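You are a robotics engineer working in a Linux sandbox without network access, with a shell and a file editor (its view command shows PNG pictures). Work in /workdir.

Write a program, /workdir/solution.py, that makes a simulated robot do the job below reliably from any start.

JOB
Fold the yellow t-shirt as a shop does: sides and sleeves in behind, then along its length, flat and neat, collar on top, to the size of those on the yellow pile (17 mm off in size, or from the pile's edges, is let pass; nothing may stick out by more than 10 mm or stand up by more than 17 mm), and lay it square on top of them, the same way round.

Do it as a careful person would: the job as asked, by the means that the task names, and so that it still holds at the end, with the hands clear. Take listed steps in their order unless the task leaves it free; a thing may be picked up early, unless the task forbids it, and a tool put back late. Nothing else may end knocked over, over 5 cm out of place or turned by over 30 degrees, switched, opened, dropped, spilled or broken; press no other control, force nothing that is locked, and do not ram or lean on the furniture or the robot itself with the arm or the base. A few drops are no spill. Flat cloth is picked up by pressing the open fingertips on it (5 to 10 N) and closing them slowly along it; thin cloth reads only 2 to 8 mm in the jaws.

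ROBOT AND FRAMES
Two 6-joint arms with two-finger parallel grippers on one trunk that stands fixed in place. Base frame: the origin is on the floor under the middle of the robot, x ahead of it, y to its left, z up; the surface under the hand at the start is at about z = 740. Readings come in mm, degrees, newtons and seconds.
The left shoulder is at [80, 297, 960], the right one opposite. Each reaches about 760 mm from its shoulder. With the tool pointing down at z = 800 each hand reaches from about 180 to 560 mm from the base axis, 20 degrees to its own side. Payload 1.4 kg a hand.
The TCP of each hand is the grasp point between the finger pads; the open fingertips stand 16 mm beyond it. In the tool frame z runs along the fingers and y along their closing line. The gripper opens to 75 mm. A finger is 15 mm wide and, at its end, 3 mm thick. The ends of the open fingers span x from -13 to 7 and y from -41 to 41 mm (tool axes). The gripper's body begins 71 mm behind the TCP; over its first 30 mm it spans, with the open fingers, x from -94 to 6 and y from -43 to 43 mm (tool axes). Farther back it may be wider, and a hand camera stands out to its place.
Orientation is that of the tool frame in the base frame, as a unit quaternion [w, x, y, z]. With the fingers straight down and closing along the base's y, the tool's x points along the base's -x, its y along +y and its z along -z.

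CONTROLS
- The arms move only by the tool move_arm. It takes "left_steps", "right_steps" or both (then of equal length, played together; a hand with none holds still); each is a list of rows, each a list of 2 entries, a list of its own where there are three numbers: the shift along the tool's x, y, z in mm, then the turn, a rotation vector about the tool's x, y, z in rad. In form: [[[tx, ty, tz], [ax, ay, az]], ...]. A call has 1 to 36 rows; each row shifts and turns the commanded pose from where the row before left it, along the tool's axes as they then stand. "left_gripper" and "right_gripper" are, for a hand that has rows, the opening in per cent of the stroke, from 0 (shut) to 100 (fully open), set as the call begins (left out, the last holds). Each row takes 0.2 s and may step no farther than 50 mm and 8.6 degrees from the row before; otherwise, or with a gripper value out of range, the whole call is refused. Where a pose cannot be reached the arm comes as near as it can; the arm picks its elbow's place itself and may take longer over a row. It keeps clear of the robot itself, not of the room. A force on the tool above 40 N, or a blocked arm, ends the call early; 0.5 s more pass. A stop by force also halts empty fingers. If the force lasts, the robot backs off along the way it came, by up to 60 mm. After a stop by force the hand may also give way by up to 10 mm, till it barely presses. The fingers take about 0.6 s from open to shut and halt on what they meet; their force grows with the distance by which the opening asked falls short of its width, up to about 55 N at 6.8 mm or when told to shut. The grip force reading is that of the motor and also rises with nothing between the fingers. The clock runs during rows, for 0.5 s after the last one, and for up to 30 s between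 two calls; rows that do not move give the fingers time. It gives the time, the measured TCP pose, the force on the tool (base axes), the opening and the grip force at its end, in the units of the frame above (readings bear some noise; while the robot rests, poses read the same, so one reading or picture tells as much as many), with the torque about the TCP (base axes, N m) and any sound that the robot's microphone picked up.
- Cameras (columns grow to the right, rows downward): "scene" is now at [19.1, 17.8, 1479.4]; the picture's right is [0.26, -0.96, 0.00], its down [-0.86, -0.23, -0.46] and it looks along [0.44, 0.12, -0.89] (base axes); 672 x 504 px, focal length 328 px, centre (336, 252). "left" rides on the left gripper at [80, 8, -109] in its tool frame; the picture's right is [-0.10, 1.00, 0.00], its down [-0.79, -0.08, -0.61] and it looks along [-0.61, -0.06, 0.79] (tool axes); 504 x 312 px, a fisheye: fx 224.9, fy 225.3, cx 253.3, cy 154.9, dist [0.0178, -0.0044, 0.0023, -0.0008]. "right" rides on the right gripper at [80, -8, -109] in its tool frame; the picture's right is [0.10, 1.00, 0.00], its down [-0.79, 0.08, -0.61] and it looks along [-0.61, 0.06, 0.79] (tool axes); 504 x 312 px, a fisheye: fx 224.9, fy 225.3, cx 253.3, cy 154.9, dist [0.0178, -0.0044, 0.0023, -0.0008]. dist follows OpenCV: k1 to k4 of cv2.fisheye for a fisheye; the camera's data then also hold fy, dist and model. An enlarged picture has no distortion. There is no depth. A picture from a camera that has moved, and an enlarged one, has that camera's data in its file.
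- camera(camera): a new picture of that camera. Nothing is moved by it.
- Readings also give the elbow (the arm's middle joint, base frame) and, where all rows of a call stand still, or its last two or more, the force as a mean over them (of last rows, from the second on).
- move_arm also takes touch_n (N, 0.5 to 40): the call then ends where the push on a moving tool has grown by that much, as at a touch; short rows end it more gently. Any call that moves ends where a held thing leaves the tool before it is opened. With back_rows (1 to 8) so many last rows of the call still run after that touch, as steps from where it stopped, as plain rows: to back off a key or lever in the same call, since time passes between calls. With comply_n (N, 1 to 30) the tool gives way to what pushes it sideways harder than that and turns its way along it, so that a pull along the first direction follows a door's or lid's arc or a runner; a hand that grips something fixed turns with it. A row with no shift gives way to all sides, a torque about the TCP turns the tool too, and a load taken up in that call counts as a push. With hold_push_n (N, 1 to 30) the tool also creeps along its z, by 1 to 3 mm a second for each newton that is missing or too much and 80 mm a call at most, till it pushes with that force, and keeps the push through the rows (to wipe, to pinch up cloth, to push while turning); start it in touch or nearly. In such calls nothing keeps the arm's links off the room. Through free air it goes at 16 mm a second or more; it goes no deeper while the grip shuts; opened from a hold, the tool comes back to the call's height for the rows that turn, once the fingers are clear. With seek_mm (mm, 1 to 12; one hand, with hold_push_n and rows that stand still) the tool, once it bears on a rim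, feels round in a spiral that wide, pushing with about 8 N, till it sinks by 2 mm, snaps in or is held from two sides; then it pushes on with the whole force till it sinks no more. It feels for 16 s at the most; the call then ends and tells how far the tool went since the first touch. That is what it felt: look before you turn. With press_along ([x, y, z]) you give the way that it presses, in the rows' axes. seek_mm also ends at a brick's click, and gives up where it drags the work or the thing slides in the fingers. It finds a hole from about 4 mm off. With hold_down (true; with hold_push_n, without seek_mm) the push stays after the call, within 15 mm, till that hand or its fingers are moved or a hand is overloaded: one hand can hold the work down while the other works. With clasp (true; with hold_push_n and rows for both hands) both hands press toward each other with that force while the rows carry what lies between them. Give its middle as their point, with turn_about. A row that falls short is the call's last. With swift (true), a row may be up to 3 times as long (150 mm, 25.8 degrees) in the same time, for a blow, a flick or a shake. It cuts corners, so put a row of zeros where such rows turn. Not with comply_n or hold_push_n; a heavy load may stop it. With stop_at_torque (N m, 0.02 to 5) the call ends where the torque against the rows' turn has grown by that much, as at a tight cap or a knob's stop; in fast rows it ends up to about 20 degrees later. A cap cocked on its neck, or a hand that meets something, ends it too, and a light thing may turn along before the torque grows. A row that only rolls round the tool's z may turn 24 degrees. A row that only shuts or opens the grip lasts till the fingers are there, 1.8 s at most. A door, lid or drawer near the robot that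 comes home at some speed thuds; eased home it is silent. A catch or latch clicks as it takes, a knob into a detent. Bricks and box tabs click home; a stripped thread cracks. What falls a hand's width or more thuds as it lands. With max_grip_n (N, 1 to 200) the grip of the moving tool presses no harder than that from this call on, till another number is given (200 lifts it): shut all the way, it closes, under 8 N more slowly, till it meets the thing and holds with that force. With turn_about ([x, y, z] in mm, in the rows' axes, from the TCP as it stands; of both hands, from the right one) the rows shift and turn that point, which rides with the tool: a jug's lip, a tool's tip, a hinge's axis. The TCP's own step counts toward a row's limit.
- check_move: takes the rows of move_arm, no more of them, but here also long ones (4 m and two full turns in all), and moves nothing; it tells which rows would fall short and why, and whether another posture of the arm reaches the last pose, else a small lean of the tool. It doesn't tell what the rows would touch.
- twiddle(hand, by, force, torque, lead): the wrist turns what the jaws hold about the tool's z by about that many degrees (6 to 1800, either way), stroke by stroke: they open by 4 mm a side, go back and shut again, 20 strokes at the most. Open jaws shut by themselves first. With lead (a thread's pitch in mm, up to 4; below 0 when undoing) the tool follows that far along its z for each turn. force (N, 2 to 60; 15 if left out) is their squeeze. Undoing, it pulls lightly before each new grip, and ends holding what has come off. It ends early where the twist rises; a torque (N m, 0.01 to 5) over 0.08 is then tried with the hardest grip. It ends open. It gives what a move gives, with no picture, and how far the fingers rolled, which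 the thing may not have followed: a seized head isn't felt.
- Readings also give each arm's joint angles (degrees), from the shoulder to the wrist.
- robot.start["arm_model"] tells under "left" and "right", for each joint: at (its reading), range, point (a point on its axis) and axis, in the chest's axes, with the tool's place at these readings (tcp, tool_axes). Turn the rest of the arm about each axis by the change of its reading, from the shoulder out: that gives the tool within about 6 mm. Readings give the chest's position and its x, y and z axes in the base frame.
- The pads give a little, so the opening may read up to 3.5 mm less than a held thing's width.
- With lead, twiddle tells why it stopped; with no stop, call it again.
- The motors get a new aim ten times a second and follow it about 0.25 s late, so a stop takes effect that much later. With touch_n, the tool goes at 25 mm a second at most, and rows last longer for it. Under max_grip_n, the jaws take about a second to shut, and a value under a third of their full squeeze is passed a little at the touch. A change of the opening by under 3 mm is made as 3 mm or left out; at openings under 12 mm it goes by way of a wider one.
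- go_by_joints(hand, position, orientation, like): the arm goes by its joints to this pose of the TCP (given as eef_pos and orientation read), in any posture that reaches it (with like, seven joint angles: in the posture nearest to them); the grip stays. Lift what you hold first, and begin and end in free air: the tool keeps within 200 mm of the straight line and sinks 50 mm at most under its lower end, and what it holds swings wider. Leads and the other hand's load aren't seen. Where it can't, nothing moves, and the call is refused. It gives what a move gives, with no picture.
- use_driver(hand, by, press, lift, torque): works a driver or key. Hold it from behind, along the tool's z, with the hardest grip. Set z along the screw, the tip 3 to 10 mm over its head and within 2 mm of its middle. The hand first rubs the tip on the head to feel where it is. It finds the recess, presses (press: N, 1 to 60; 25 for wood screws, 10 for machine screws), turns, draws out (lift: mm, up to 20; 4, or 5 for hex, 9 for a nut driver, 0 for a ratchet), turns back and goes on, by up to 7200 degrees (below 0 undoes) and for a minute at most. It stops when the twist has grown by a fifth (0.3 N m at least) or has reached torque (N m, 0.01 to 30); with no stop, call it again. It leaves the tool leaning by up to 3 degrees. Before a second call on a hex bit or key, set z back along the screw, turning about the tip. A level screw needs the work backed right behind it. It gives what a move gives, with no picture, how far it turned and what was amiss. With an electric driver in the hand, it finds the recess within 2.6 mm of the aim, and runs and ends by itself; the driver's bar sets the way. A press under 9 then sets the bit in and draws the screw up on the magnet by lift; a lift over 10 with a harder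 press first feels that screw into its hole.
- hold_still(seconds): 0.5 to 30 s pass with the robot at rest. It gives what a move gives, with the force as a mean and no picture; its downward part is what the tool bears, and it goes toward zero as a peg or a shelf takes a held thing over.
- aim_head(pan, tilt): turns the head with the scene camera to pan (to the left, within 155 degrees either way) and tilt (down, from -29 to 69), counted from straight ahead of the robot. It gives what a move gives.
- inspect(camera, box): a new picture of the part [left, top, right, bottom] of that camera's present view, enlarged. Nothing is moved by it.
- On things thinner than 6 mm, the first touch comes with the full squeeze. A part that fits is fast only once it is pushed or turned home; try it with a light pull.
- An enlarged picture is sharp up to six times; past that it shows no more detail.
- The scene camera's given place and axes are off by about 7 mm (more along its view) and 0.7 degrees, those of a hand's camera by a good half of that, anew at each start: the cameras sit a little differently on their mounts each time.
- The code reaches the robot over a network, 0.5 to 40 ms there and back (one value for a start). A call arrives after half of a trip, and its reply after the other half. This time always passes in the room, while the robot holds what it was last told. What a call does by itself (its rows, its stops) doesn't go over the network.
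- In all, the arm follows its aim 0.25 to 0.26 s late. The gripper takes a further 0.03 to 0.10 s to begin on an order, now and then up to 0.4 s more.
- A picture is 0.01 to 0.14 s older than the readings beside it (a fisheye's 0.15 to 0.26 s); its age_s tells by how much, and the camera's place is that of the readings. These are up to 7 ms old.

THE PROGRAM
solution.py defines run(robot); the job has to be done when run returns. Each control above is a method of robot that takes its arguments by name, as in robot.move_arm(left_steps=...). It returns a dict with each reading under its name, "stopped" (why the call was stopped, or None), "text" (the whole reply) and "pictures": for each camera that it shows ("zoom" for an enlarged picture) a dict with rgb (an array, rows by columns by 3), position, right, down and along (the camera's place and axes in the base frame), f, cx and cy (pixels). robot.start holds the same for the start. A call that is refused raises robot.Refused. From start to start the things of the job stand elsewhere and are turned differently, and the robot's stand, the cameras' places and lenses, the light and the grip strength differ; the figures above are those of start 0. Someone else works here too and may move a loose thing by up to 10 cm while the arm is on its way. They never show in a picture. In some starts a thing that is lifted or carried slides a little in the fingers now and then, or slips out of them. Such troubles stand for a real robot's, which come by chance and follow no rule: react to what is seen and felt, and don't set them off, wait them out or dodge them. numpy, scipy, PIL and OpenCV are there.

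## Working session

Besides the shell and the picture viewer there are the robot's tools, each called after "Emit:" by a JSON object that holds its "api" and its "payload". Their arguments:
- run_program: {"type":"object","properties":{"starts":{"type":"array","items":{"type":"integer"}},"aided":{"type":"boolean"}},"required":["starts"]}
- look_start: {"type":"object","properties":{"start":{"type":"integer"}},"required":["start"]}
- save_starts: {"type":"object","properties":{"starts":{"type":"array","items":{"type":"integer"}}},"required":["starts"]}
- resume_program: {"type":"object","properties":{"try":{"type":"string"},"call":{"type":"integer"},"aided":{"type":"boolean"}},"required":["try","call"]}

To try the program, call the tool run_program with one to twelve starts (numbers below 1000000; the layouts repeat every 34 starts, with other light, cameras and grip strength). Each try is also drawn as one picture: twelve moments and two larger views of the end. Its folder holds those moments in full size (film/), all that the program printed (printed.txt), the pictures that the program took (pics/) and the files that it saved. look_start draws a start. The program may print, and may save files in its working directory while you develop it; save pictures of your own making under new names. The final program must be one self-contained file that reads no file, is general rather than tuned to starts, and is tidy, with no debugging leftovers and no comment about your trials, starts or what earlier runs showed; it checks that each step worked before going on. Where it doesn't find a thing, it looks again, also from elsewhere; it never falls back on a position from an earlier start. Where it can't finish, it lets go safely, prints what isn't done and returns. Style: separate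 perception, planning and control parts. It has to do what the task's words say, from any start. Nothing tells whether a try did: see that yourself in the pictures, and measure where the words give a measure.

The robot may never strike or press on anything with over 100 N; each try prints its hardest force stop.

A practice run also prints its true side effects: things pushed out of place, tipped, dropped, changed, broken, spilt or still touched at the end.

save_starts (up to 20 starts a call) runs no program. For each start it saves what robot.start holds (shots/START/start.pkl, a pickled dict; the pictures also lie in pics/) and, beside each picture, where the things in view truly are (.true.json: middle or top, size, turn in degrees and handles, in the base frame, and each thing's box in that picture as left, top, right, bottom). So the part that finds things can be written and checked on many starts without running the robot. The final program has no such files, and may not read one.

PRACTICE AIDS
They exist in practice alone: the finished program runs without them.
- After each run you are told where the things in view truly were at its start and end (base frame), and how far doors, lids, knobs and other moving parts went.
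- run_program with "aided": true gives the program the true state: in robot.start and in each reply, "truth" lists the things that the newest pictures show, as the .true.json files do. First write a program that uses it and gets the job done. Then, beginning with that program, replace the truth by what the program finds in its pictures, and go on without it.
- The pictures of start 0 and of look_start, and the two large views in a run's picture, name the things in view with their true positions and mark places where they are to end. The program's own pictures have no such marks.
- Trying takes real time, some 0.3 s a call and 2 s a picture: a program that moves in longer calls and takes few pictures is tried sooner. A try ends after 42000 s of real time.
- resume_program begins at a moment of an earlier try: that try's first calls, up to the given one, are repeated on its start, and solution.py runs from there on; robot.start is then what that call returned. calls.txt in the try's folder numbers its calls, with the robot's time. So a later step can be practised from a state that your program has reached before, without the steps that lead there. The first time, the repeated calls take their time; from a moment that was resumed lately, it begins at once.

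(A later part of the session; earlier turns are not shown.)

```bash
cd /workdir; ls dev; wc -l dev/*.py solution.py
```

```text
base.py
coll.pkl
ctl.py
ctl0.py
dbg.py
fake.py
fit1.py
fit2.py
fit3.py
fit4.py
fit5.py
fit6.py
fit7.py
fit8.py
fit9.py
head.py
job0.py
job1.py
job2.py
job3.py
job4.py
kin.py
kin0.py
mk.sh
p10.py
p11.py
p2.py
p3.py
p4.py
p5.py
p6.py
p7.py
p8.py
p9.py
p9a.py
per.py
per2.py
probe1.py
reach.py
t1.py
t10.py
t11.py
t12.py
t13.py
t14.py
t15.py
t16.py
t17.py
t18.py
t19.py
t2.py
t20.py
t21.py
t22.py
t3.py
t4.py
t5.py
t6.py
t7.py
t8.py
t9.py
tops.py
viz.py
zs.py
    49 dev/base.py
   280 dev/ctl.py
    78 dev/ctl0.py
    24 dev/dbg.py
    52 dev/fake.py
    25 dev/fit1.py
    26 dev/fit2.py
    22 dev/fit3.py
    14 dev/fit4.py
    21 dev/fit5.py
    30 dev/fit6.py
    23 dev/fit7.py
    18 dev/fit8.py
    22 dev/fit9.py
     9 dev/head.py
   124 dev/job0.py
   182 dev/job1.py
   264 dev/job2.py
    90 dev/job3.py
    90 dev/job4.py
   186 dev/kin.py
   143 dev/kin0.py
    58 dev/p10.py
    73 dev/p11.py
    21 dev/p2.py
    22 dev/p3.py
    23 dev/p4.py
   137 dev/p5.py
    41 dev/p6.py
    26 dev/p7.py
    38 dev/p8.py
    51 dev/p9.py
    18 dev/p9a.py
   358 dev/per.py
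    57 dev/per2.py
    20 dev/probe1.py
    17 dev/reach.py
    19 dev/t1.py
    16 dev/t10.py
    15 dev/t11.py
    16 dev/t12.py
    13 dev/t13.py
    16 dev/t14.py
    12 dev/t15.py
    18 dev/t16.py
    19 dev/t17.py
    15 dev/t18.py
    15 dev/t19.py
    21 dev/t2.py
    29 dev/t20.py
    29 dev/t21.py
    29 dev/t22.py
    19 dev/t3.py
    22 dev/t4.py
     8 dev/t5.py
    10 dev/t6.py
    26 dev/t7.py
     6 dev/t8.py
    11 dev/t9.py
    15 dev/tops.py
    54 dev/viz.py
    11 dev/zs.py
  1341 solution.py
  4537 total
```

```bash
cd /workdir/dev; cat job4.py; cat p11.py
```

```text
SIDE = {"left": 1, "right": -1}
def folded_outline(hem, shoulder):
    """face up, with the flap on the +v side folded under"""
    return np.vstack([[(0, -hem), (0, 164.5)], HALF_OUTLINE[1:], HALF_OUTLINE[-2:-6:-1] * (1, -1), [(418, -shoulder)]])[::-1] * (1, -1)

def bezier(points, shares):
    s = np.asarray(shares)[:, None]
    return sum(k * s ** i * (1 - s) ** (3 - i) * p for i, (k, p) in enumerate(zip((1, 3, 3, 1), points)))

class Job4(Job):
    def turn(self, shape, F1, field):
        m = self.m; F0 = shape.frame
        frames = [between(F0, F1, min(1, 1.8 * s), s) for s in np.linspace(0, 1, 7)]
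        def way(heading, uv, lean):
            return [Goal(above(F.at(*uv), 10 if i else 2), heading + F.angle - F0.angle, lean, slack=0.6 if i else 0) for i, F in enumerate(frames)]
        chosen = {}
        for h, holds, lean in (("right", [(30, -135), (60, -135)], 8), ("left", [(362, 165), (325, 205), (280, 185), (230, 135)], 20)):
            for hold in holds:
                uv = F0.local(shape.at(*hold))
                chosen[h] = self.best(h, [way(x, uv, lean)[::3] for x in range(-100, 41, 20)])
                if self.cost(h, chosen[h]) < 25: break
            note(f"  hold {h} {hold} heading {chosen[h][0].heading}")
        self.pinch({h: w[0] for h, w in chosen.items()}, field)
        ways = {h: way(w[0].heading, F0.local(m.arms[h].tip[:2]), w[0].lean) for h, w in chosen.items()}
        m.glide([{h: w[0].but(UP * 10) for h, w in ways.items()}] + [{h: w[i] for h, w in ways.items()} for i in range(1, len(frames))], step=25)
        self.release({h: UP * 55 for h in ways})
    def fold_under(self, F, side, spots, field, rise, back, drag=0, taut=10):
        """side: of the fold line (1 left, -1 right); rise: (inward, height) points on the way up"""
        m = self.m
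        g = {}
        for h in HANDS:
            tip = above(spots[h], 2)
            ways = [[Goal(tip, wrap(F.angle + turn + off), 8)] for turn in (0, 180) for off in (0, -12, 12, -24, 24)]
            costs = [self.cost(h, w) + 0.25 * abs(off) + self.cost(h, [w[0].but(np.r_[-side * F.v * rise[-1][0], rise[-1][1]], slack=0.5)]) for w, off in zip(ways, (0, -12, 12, -24, 24) * 2)]
            g[h] = ways[int(np.argmin(costs))][0]; note(f"  under {h} heading {g[h].heading:.0f} costs {np.round(costs).astype(int)}")
        self.pinch(g, field)
        got = {h: F.local(m.arms[h].tip[:2]) for h in g}
        def line(w, z, slack=0.5, share=1.0):
            return {h: replace(g[h], tip=above(F.at(got[h][0] + SIDE[h] * taut / 2 * share, got[h][1] - side * w), z), slack=slack) for h in HANDS}
        m.glide([line(*rise[0], share=0.3)] + [line(*p) for p in rise[1:]], step=30)
        m.glide([line(*back), line(16, 24, 0.3)] + [line(14 - drag, 22, 0.3)] * bool(drag) + [line(4 - drag, 14, 0.2, 0.5)], step=25)
        self.release({h: np.r_[side * F.v * 12, 55] for h in g})
    def pair(self, spots, headings, yaws=(0, -11, 11, -22, 22), leans=(0, 8, 16, 24, 30, -8, -16)):
        """Upright grips at both spots, as near to the headings as the room between the arms allows."""
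        ways = {h: [] for h in HANDS}
        for h in HANDS:
            chain = self.m.chains[h]
            for heading, yaw in ((a, b) for a in headings[h] for b in yaws):
                q = None
                for lean in leans:
                    goal = Goal(above(spots[h], 2), wrap(heading + yaw), lean)
                    q, miss = chain.solve(goal, q)
                    ways[h].append((miss + (yaw / 19) ** 2 + (lean / 20) ** 2, goal, chain.balls(q)))
        cost, a, b = min(((a[0] + b[0] + max(ARM_GAP + 3 - ball_gaps(a[2], b[2]).min(), 0), a[1], b[1]) for a in ways["left"] for b in ways["right"]), key=lambda r: r[0])
        note(f"  pair cost {cost:.1f} left {a.tip.round()} {a.heading:.0f}/{a.lean} right {b.tip.round()} {b.heading:.0f}/{b.lean} gap {solve_both(self.m.chains, dict(left=a, right=b), {})[1:]}")
        return {"left": a, "right": b}
    def take_sides(self, S, at, edges, field, opening, inside, z=748, free=False):
        g = self.pair({h: S.at(at, edges[h] - SIDE[h] * inside) for h in HANDS}, {"left": [S.angle - 180], "right": [S.angle, S.angle - 180][:1 + free]})
        self.pinch(g, field, opening, z)
        got = {h: S.local(self.m.arms[h].tip[:2]) - (at, 0) for h in g}; note(f"  got {got} edges {edges}")
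        span = {h: np.clip(SIDE[h] * got[h][1], SIDE[h] * edges[h] - inside - 6, SIDE[h] * edges[h] - 6) for h in g}
        def ridge(F, u, z, pitch=0, slack=0.6):
            return {h: replace(g[h], tip=above(F.at(u, SIDE[h] * (span[h] + 3)), z), heading=g[h].heading + F.angle - S.angle,
                               lean=g[h].lean + np.sign(direction(g[h].heading) @ S.u) * pitch, slack=slack) for h in HANDS}
        return ridge
    def let_go(self, F, opening):
        self.release({h: np.r_[F.v * SIDE[h] * 10, 55] for h in HANDS}, opening)
    def tuck(self, S, at, ridge, pitch):
        m = self.m; high = at + 20
        m.glide([ridge(S, at + 8, 40, 0.3 * pitch), ridge(S, at + 28, high, pitch)], step=25)
        state(m, "top"); self.zoom(rect(S, -60, 300, 180), 800)
        m.glide([ridge(S, at + 5, high - 8, pitch), ridge(S, 12, 30, 0.5 * pitch, 0.4), ridge(S, -12, 22, 0.3 * pitch, 0.3)], step=22)
        return Frame(S.at(-22, 0), S.angle)
    def roll(self, S, at, ridge, pitch, high=95):
        return [ridge(S, at - 5, 40, 0.3 * pitch), ridge(S, 0.6 * at, high, pitch), ridge(S, 0, high, pitch), ridge(S, -0.75 * at, 62, 0.5 * pitch)]
    def onto(self, K, ridge, Q, u, heights, pitch=0, bulge=190):
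        """From the frame K (origin between the grips) on a curve to the place u on the pile."""
        start, end = K.origin, Q.at(u + 25, 0)
        path = bezier([start, start - K.u * 0.3 * np.linalg.norm(end - start), end + Q.u * bulge, end], np.linspace(0, 1, 200))
        gone = np.r_[0, np.cumsum(np.linalg.norm(np.diff(path, axis=0), axis=1))]
        angles = np.degrees(np.unwrap(np.arctan2(*-np.gradient(path, axis=0).T[::-1])))
        angles = ndimage.gaussian_filter1d(np.interp(np.arange(-40, gone[-1] + 26), gone, angles), 35, mode="nearest")[40:]
        angles = angles + np.linspace(K.angle - angles[0], Q.angle - angles[-1], len(angles))
        note(f"  path {gone[-1]:.0f} angles {angles[::40].round()}")
        route = []
        for d in np.r_[5, np.linspace(0, gone[-1], int(gone[-1] / 22) + 1)[1:]]:
            place = [np.interp(d, gone, c) for c in path.T]
            route.append(ridge(Frame(place, angles[int(d)]), 0, np.interp(d, *heights), pitch * np.interp(d, (0, 50, 120, 220), (0, 1, 1, 0))))
        return route + [ridge(Q, u + 6, 64), ridge(Q, u, 54, slack=0.4)]

def run(robot):
    J = Job4(robot); m = J.m
    view = J.look(); F, share = find_flat_shirt(view)
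    home, share = find_pile(view, F.at(*OUTLINE.T)); Q = home
    def shape_of(F, outline, name):
        view = J.look(rect(F, -60, 500, 300)); mask = view.blob(rect(F, 0, 400)) & (view.grid.fill(rect(Q, -20, 235, 112)) == 0)
        s = Shape(view.contour(mask), F, outline)
        note(f"{name}: shift {F.local(s.frame.origin)} {s.frame.angle - F.angle:.1f} share {s.share:.2f} strain {s.strain:.1f}")
        keep(name, view, s.frame, [s.at(*along_outline(outline, 10).T)])
        return s, mask, view.grid.distance(mask)
    s, mask, field = shape_of(F, OUTLINE, "0")
    drag = 60
    T = centred((442, 165), 82, 432)
    J.turn(s, T, field)
    s, mask, field = shape_of(T, OUTLINE, "1")
    hem, shoulder = 87, 88
    F = s.frame
    J.fold_under(F, 1, {"right": s.at(24, hem), "left": s.at(396, shoulder)}, field, [(15, 50), (70, 145), (150, 193)], (145, 165), drag)
    s, mask, field = shape_of(Frame(F.at(0, drag), F.angle), folded_outline(hem, shoulder), "2")
    F = s.frame
    u, v = side_edge(J.view, mask, F, 1, (10, 400)); line = line_fit(u, v); note(f"  near edge {v[::43]}")
    spots = {}
    for h, at, width in (("right", 24, 174), ("left", 396, 174)):
        u = F.local(s.at(at, -88))[0]; spots[h] = F.at(u, np.polyval(line, u) - width)
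    radius = 166
    J.fold_under(F, -1, spots, field, [(178 - radius * np.cos(a), 4 + radius * np.sin(a)) for a in np.radians([15, 40, 65, 88])], (160, 156))
    def measure(F, length, z, name):
        view = J.look(rect(F, -60, length + 60, 200), z); mask = view.blob(rect(F, 0, length - 30)) & (view.grid.fill(rect(Q, -20, 235, 112)) == 0)
        S = square_up(view, mask, F, length)
        (ul, vl), (ur, vr) = side_edge(view, mask, S, 1, (10, length - 35)), side_edge(view, mask, S, -1, (10, length - 35))
        ev, eu = end_edge(view, mask, S, 1, (-85, 85)); end = np.percentile(eu, 95); k = len(vl) // 9
        note(f"{name}: at {S.origin} {S.angle:.1f} shift {F.local(S.origin)} {S.angle - F.angle:.1f} left {vl[::k]} right {vr[::k]} end {eu[::17]}")
        keep(name, view, S, [rect(S, 0, length)], z=z, u=(-60, 450), v=(-160, 160))
        return S, end, {"left": (ul, vl), "right": (ur, vr)}, view.grid.distance(mask)
    def pile(Q, other):
        J.look(rect(Q, -120, 350, 220))
        Q, share = find_pile(J.view, other); note(f"PILE {Q.at(108, 0)} {Q.angle:.1f} share {share:.2f}"); return Q
    def bring(Q, miss, other):
        for attempt in range(3):
            plan = plan_push(m.chains["right"], Q, miss)
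            if plan is None: break
            Q = pile(J.push(Q, *plan), other)
        return Q
    strip = rect(F, 0, 430, 100)
    home = pile(Q, strip)
    Q = bring(home, near((400, -345), 14, (15, 10, 8), 0.1) if VAR % 2 else near((400, -315), 20, (15, 12, 10), 0.1), strip)
    S, end, sides, field = measure(F, 430, 748, "3")
    opening, inside = [(36, 12), (30, 17), (44, 18)][VAR % 3]
    pitch, first, again = [0, 35][VAR // 3 % 2], [100, 118][VAR // 6 % 2], VAR % 2
    note(f"VARIANT opening {opening} inside {inside} pitch {pitch} first {first} again {again}")
    def edges(at): return {h: float(np.interp(at, *sides[h])) for h in HANDS}
    K = J.tuck(S, first, J.take_sides(S, first, edges(first), field, opening, inside, free=True), pitch)
    J.let_go(S, opening)
    S, end, sides, field = measure(K, end - first + 10, 750, "4")
    at = end - 229 + 12
    ridge = J.take_sides(S, at, edges(at), field, opening, inside, free=again)
    if again:
        route = J.roll(S, at, ridge, pitch)
        m.glide(route[:3], step=25); state(m, "top"); J.zoom(rect(S, -100, 300, 180), 800)
        m.glide(route[3:] + [ridge(S, -at + 5, 34), ridge(S, -at - 8, 26, slack=0.3)], step=22)
        J.let_go(S, opening)
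        K, end, sides, field = measure(Frame(S.at(-at - 20, 0), S.angle), 229, 755, "5")
        ridge = J.take_sides(K, 22, edges(30), field, 44, 16, 755)
        m.glide(J.onto(Frame(K.at(22, 0), K.angle), ridge, Q, 108 - end / 2 + 18, ((5, 30), (50, 72))), step=25)
    else:
        route = J.onto(Frame(S.at(at, 0), S.angle), ridge, Q, 6, ((5, 0.4 * at, at, 1.8 * at), (40, 95, 95, 72)), pitch)
        m.glide(route[:6], step=25); state(m, "top"); J.zoom(rect(S, -100, 300, 180), 800)
        m.glide(route[6:], step=25)
    J.let_go(Q, opening)
    view = J.look(rect(Q, -100, 330, 200), 790)
    keep("6", view, Q, [rect(Q, -6, 223)], z=792, u=(-60, 450), v=(-160, 160))
    state(m, "end")
```

Emit:
{"api": "run_program", "payload": {"aided": true, "starts": [0,43,91,120,157,196,209,251,302,308,351,390]}}

```text
start 0: the program ran to its end; ended at 183 s after 86 calls; force stops 1, the hardest at 40 N; side effects: paw pile was pushed out of place; picture: runs/015_start0/film.png
truly, at the start (base frame, mm): yellow t-shirt middle [487.0, 161.0, 742.0], its own corners (two of the hem, then the upper outer ends) [[270.0, 345.0, 742.0], [243.0, 13.0, 742.0], [581.0, -100.0, 743.0], [621.0, 403.0, 743.0]], the middle of its top edge [689.0, 145.0, 742.0], 100% lying open; folded yellow t-shirt middle [367.0, -370.0, 771.0], turned -70.0 degrees; folded yellow t-shirt middle [375.0, -361.0, 750.0], turned -72.0 degrees
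truly, at the end (base frame, mm): yellow t-shirt middle [362.0, -278.0, 790.0], its own corners (two of the hem, then the upper outer ends) [[352.0, -172.0, 742.0], [411.0, -322.0, 798.0], [381.0, -232.0, 791.0], [438.0, -306.0, 793.0]], the middle of its top edge [464.0, -223.0, 767.0], 29% lying open; folded yellow t-shirt middle [398.0, -350.0, 771.0], turned -76.0 degrees

start 43: the program ran to its end; ended at 221 s after 100 calls; force stops 1, the hardest at 40 N; side effects: paw pile was pushed out of place; picture: runs/015_start43/film.png
truly, at the start (base frame, mm): yellow t-shirt middle [481.0, 67.0, 742.0], its own corners (two of the hem, then the upper outer ends) [[208.0, 150.0, 742.0], [315.0, -165.0, 742.0], [671.0, -135.0, 743.0], [508.0, 343.0, 743.0]], the middle of its top edge [673.0, 133.0, 742.0], 100% lying open; folded yellow t-shirt middle [368.0, -305.0, 771.0], turned -78.0 degrees; folded yellow t-shirt middle [379.0, -293.0, 750.0], turned -81.0 degrees
truly, at the end (base frame, mm): yellow t-shirt middle [333.0, -313.0, 781.0], its own corners (two of the hem, then the upper outer ends) [[339.0, -208.0, 741.0], [372.0, -483.0, 744.0], [339.0, -234.0, 754.0], [400.0, -274.0, 787.0]], the middle of its top edge [423.0, -208.0, 745.0], 35% lying open; folded yellow t-shirt middle [388.0, -359.0, 771.0], turned -68.0 degrees; folded yellow t-shirt middle [396.0, -352.0, 750.0], turned -70.0 degrees

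start 91: the program ran to its end; ended at 157 s after 70 calls; force stops 0; side effects: none; picture: runs/015_start91/film.png
truly, at the start (base frame, mm): yellow t-shirt middle [449.0, 27.0, 742.0], its own corners (two of the hem, then the upper outer ends) [[205.0, 174.0, 742.0], [231.0, -158.0, 742.0], [583.0, -216.0, 743.0], [543.0, 287.0, 743.0]], the middle of its top edge [651.0, 43.0, 742.0], 100% lying open; folded yellow t-shirt middle [363.0, -329.0, 771.0], turned -88.0 degrees; folded yellow t-shirt middle [373.0, -324.0, 750.0], turned -91.0 degrees
truly, at the end (base frame, mm): yellow t-shirt middle [335.0, -301.0, 791.0], its own corners (two of the hem, then the upper outer ends) [[376.0, -185.0, 749.0], [416.0, -296.0, 790.0], [373.0, -253.0, 792.0], [393.0, -349.0, 790.0]], the middle of its top edge [455.0, -299.0, 783.0], 29% lying open; folded yellow t-shirt middle [360.0, -337.0, 771.0], turned -90.0 degrees; folded yellow t-shirt middle [373.0, -325.0, 750.0], turned -91.0 degrees

start 120: the program ran to its end; ended at 215 s after 93 calls; force stops 0; side effects: paw pile was pushed out of place; picture: runs/015_start120/film.png
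truly, at the start (base frame, mm): yellow t-shirt middle [503.0, 82.0, 742.0], its own corners (two of the hem, then the upper outer ends) [[324.0, 305.0, 742.0], [235.0, -16.0, 742.0], [546.0, -191.0, 743.0], [681.0, 295.0, 743.0]], the middle of its top edge [698.0, 28.0, 742.0], 100% lying open; folded yellow t-shirt middle [396.0, -285.0, 771.0], turned -86.0 degrees; folded yellow t-shirt middle [408.0, -278.0, 750.0], turned -88.0 degrees
truly, at the end (base frame, mm): yellow t-shirt middle [395.0, -325.0, 793.0], its own corners (two of the hem, then the upper outer ends) [[405.0, -216.0, 742.0], [502.0, -399.0, 790.0], [450.0, -289.0, 797.0], [450.0, -321.0, 802.0]], the middle of its top edge [495.0, -300.0, 762.0], 31% lying open; folded yellow t-shirt middle [374.0, -371.0, 771.0], turned -112.0 degrees

start 157: the program ran to its end; ended at 190 s after 85 calls; force stops 0; side effects: paw pile was pushed out of place; picture: runs/015_start157/film.png
truly, at the start (base frame, mm): yellow t-shirt middle [478.0, -16.0, 742.0], its own corners (two of the hem, then the upper outer ends) [[252.0, 158.0, 742.0], [241.0, -175.0, 742.0], [585.0, -272.0, 743.0], [601.0, 232.0, 743.0]], the middle of its top edge [681.0, -23.0, 742.0], 100% lying open; folded yellow t-shirt middle [310.0, -425.0, 771.0], turned -110.0 degrees; folded yellow t-shirt middle [319.0, -422.0, 750.0], turned -113.0 degrees
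truly, at the end (base frame, mm): yellow t-shirt middle [346.0, -283.0, 786.0], its own corners (two of the hem, then the upper outer ends) [[369.0, -170.0, 744.0], [407.0, -350.0, 790.0], [386.0, -245.0, 790.0], [442.0, -229.0, 759.0]], the middle of its top edge [470.0, -271.0, 783.0], 32% lying open; folded yellow t-shirt middle [386.0, -337.0, 771.0], turned -90.0 degrees; folded yellow t-shirt middle [397.0, -324.0, 750.0], turned -84.0 degrees

start 196: the program ran to its end; ended at 324 s after 198 calls; force stops 0; side effects: none; picture: runs/015_start196/film.png
truly, at the start (base frame, mm): yellow t-shirt middle [425.0, 43.0, 742.0], its own corners (two of the hem, then the upper outer ends) [[193.0, 208.0, 742.0], [194.0, -125.0, 742.0], [541.0, -209.0, 743.0], [539.0, 296.0, 743.0]], the middle of its top edge [628.0, 44.0, 742.0], 100% lying open; folded yellow t-shirt middle [308.0, -332.0, 771.0], turned -76.0 degrees; folded yellow t-shirt middle [318.0, -320.0, 750.0], turned -79.0 degrees
truly, at the end (base frame, mm): yellow t-shirt middle [308.0, -193.0, 755.0], its own corners (two of the hem, then the upper outer ends) [[223.0, -155.0, 751.0], [420.0, -121.0, 767.0], [269.0, -135.0, 745.0], [332.0, -127.0, 741.0]], the middle of its top edge [307.0, -80.0, 742.0], 31% lying open; folded yellow t-shirt middle [310.0, -399.0, 771.0], turned -70.0 degrees; folded yellow t-shirt middle [326.0, -367.0, 750.0], turned -74.0 degrees

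start 209: the program ran to its end; ended at 172 s after 79 calls; force stops 0; side effects: paw pile was pushed out of place; picture: runs/015_start209/film.png
truly, at the start (base frame, mm): yellow t-shirt middle [453.0, -51.0, 742.0], its own corners (two of the hem, then the upper outer ends) [[182.0, 38.0, 742.0], [282.0, -280.0, 742.0], [637.0, -257.0, 742.0], [486.0, 224.0, 743.0]], the middle of its top edge [646.0, 10.0, 742.0], 100% lying open; folded yellow t-shirt middle [370.0, -526.0, 771.0], turned -108.0 degrees; folded yellow t-shirt middle [379.0, -524.0, 750.0], turned -110.0 degrees
truly, at the end (base frame, mm): yellow t-shirt middle [375.0, -297.0, 791.0], its own corners (two of the hem, then the upper outer ends) [[391.0, -194.0, 747.0], [430.0, -340.0, 791.0], [444.0, -249.0, 784.0], [407.0, -255.0, 782.0]], the middle of its top edge [497.0, -278.0, 783.0], 30% lying open; folded yellow t-shirt middle [393.0, -342.0, 771.0], turned -98.0 degrees; folded yellow t-shirt middle [411.0, -327.0, 750.0], turned -94.0 degrees

start 251: the program ran to its end; ended at 202 s after 84 calls; force stops 0; side effects: none; picture: runs/015_start251/film.png
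truly, at the start (base frame, mm): yellow t-shirt middle [472.0, 158.0, 742.0], its own corners (two of the hem, then the upper outer ends) [[190.0, 202.0, 742.0], [340.0, -95.0, 742.0], [688.0, -15.0, 743.0], [459.0, 435.0, 743.0]], the middle of its top edge [652.0, 250.0, 742.0], 100% lying open; folded yellow t-shirt middle [319.0, -362.0, 771.0], turned -92.0 degrees; folded yellow t-shirt middle [329.0, -361.0, 750.0], turned -95.0 degrees
truly, at the end (base frame, mm): yellow t-shirt middle [285.0, -358.0, 788.0], its own corners (two of the hem, then the upper outer ends) [[343.0, -246.0, 753.0], [301.0, -479.0, 793.0], [346.0, -320.0, 777.0], [384.0, -392.0, 787.0]], the middle of its top edge [400.0, -406.0, 773.0], 30% lying open; folded yellow t-shirt middle [256.0, -416.0, 771.0], turned -115.0 degrees; folded yellow t-shirt middle [318.0, -387.0, 750.0], turned -102.0 degrees

start 302: the program ran to its end; ended at 195 s after 87 calls; force stops 0; side effects: none; picture: runs/015_start302/film.png
truly, at the start (base frame, mm): yellow t-shirt middle [510.0, 132.0, 742.0], its own corners (two of the hem, then the upper outer ends) [[265.0, 277.0, 742.0], [294.0, -54.0, 742.0], [646.0, -110.0, 743.0], [602.0, 393.0, 743.0]], the middle of its top edge [712.0, 149.0, 742.0], 100% lying open; folded yellow t-shirt middle [484.0, -344.0, 771.0], turned -110.0 degrees; folded yellow t-shirt middle [493.0, -341.0, 750.0], turned -113.0 degrees
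truly, at the end (base frame, mm): yellow t-shirt middle [404.0, -270.0, 787.0], its own corners (two of the hem, then the upper outer ends) [[291.0, -159.0, 749.0], [480.0, -304.0, 788.0], [454.0, -216.0, 788.0], [491.0, -289.0, 784.0]], the middle of its top edge [538.0, -248.0, 783.0], 31% lying open

start 308: the program ran to its end; ended at 219 s after 96 calls; force stops 1, the hardest at 40 N; side effects: paw pile was pushed out of place; picture: runs/015_start308/film.png
truly, at the start (base frame, mm): yellow t-shirt middle [530.0, 107.0, 742.0], its own corners (two of the hem, then the upper outer ends) [[266.0, 215.0, 742.0], [343.0, -109.0, 742.0], [700.0, -112.0, 743.0], [583.0, 379.0, 743.0]], the middle of its top edge [727.0, 153.0, 742.0], 100% lying open; folded yellow t-shirt middle [404.0, -302.0, 771.0], turned -103.0 degrees; folded yellow t-shirt middle [414.0, -303.0, 750.0], turned -106.0 degrees
truly, at the end (base frame, mm): yellow t-shirt middle [384.0, -331.0, 787.0], its own corners (two of the hem, then the upper outer ends) [[333.0, -224.0, 757.0], [412.0, -414.0, 790.0], [446.0, -325.0, 783.0], [482.0, -309.0, 769.0]], the middle of its top edge [532.0, -363.0, 760.0], 38% lying open; folded yellow t-shirt middle [389.0, -384.0, 771.0], turned -107.0 degrees; folded yellow t-shirt middle [402.0, -354.0, 750.0], turned -102.0 degrees

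start 351: the program ran to its end; ended at 182 s after 87 calls; force stops 0; side effects: paw pile was pushed out of place; picture: runs/015_start351/film.png
truly, at the start (base frame, mm): yellow t-shirt middle [481.0, 33.0, 742.0], its own corners (two of the hem, then the upper outer ends) [[203.0, 99.0, 742.0], [330.0, -209.0, 742.0], [683.0, -156.0, 743.0], [490.0, 310.0, 743.0]], the middle of its top edge [668.0, 111.0, 742.0], 100% lying open; folded yellow t-shirt middle [409.0, -442.0, 771.0], turned -107.0 degrees; folded yellow t-shirt middle [418.0, -441.0, 750.0], turned -109.0 degrees
truly, at the end (base frame, mm): yellow t-shirt middle [382.0, -291.0, 783.0], its own corners (two of the hem, then the upper outer ends) [[357.0, -134.0, 742.0], [494.0, -319.0, 787.0], [416.0, -235.0, 772.0], [457.0, -263.0, 784.0]], the middle of its top edge [482.0, -253.0, 763.0], 33% lying open; folded yellow t-shirt middle [401.0, -364.0, 771.0], turned -72.0 degrees; folded yellow t-shirt middle [419.0, -326.0, 750.0], turned -73.0 degrees

start 390: the program ran to its end; ended at 227 s after 98 calls; force stops 0; side effects: paw pile was pushed out of place; picture: runs/015_start390/film.png
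truly, at the start (base frame, mm): yellow t-shirt middle [495.0, -30.0, 742.0], its own corners (two of the hem, then the upper outer ends) [[218.0, 41.0, 742.0], [340.0, -269.0, 742.0], [694.0, -223.0, 743.0], [509.0, 247.0, 743.0]], the middle of its top edge [684.0, 44.0, 742.0], 100% lying open; folded yellow t-shirt middle [478.0, -476.0, 771.0], turned -76.0 degrees; folded yellow t-shirt middle [488.0, -463.0, 750.0], turned -78.0 degrees
truly, at the end (base frame, mm): yellow t-shirt middle [404.0, -265.0, 778.0], its own corners (two of the hem, then the upper outer ends) [[440.0, -226.0, 750.0], [382.0, -446.0, 784.0], [417.0, -179.0, 746.0], [470.0, -208.0, 741.0]], the middle of its top edge [475.0, -140.0, 742.0], 33% lying open
```

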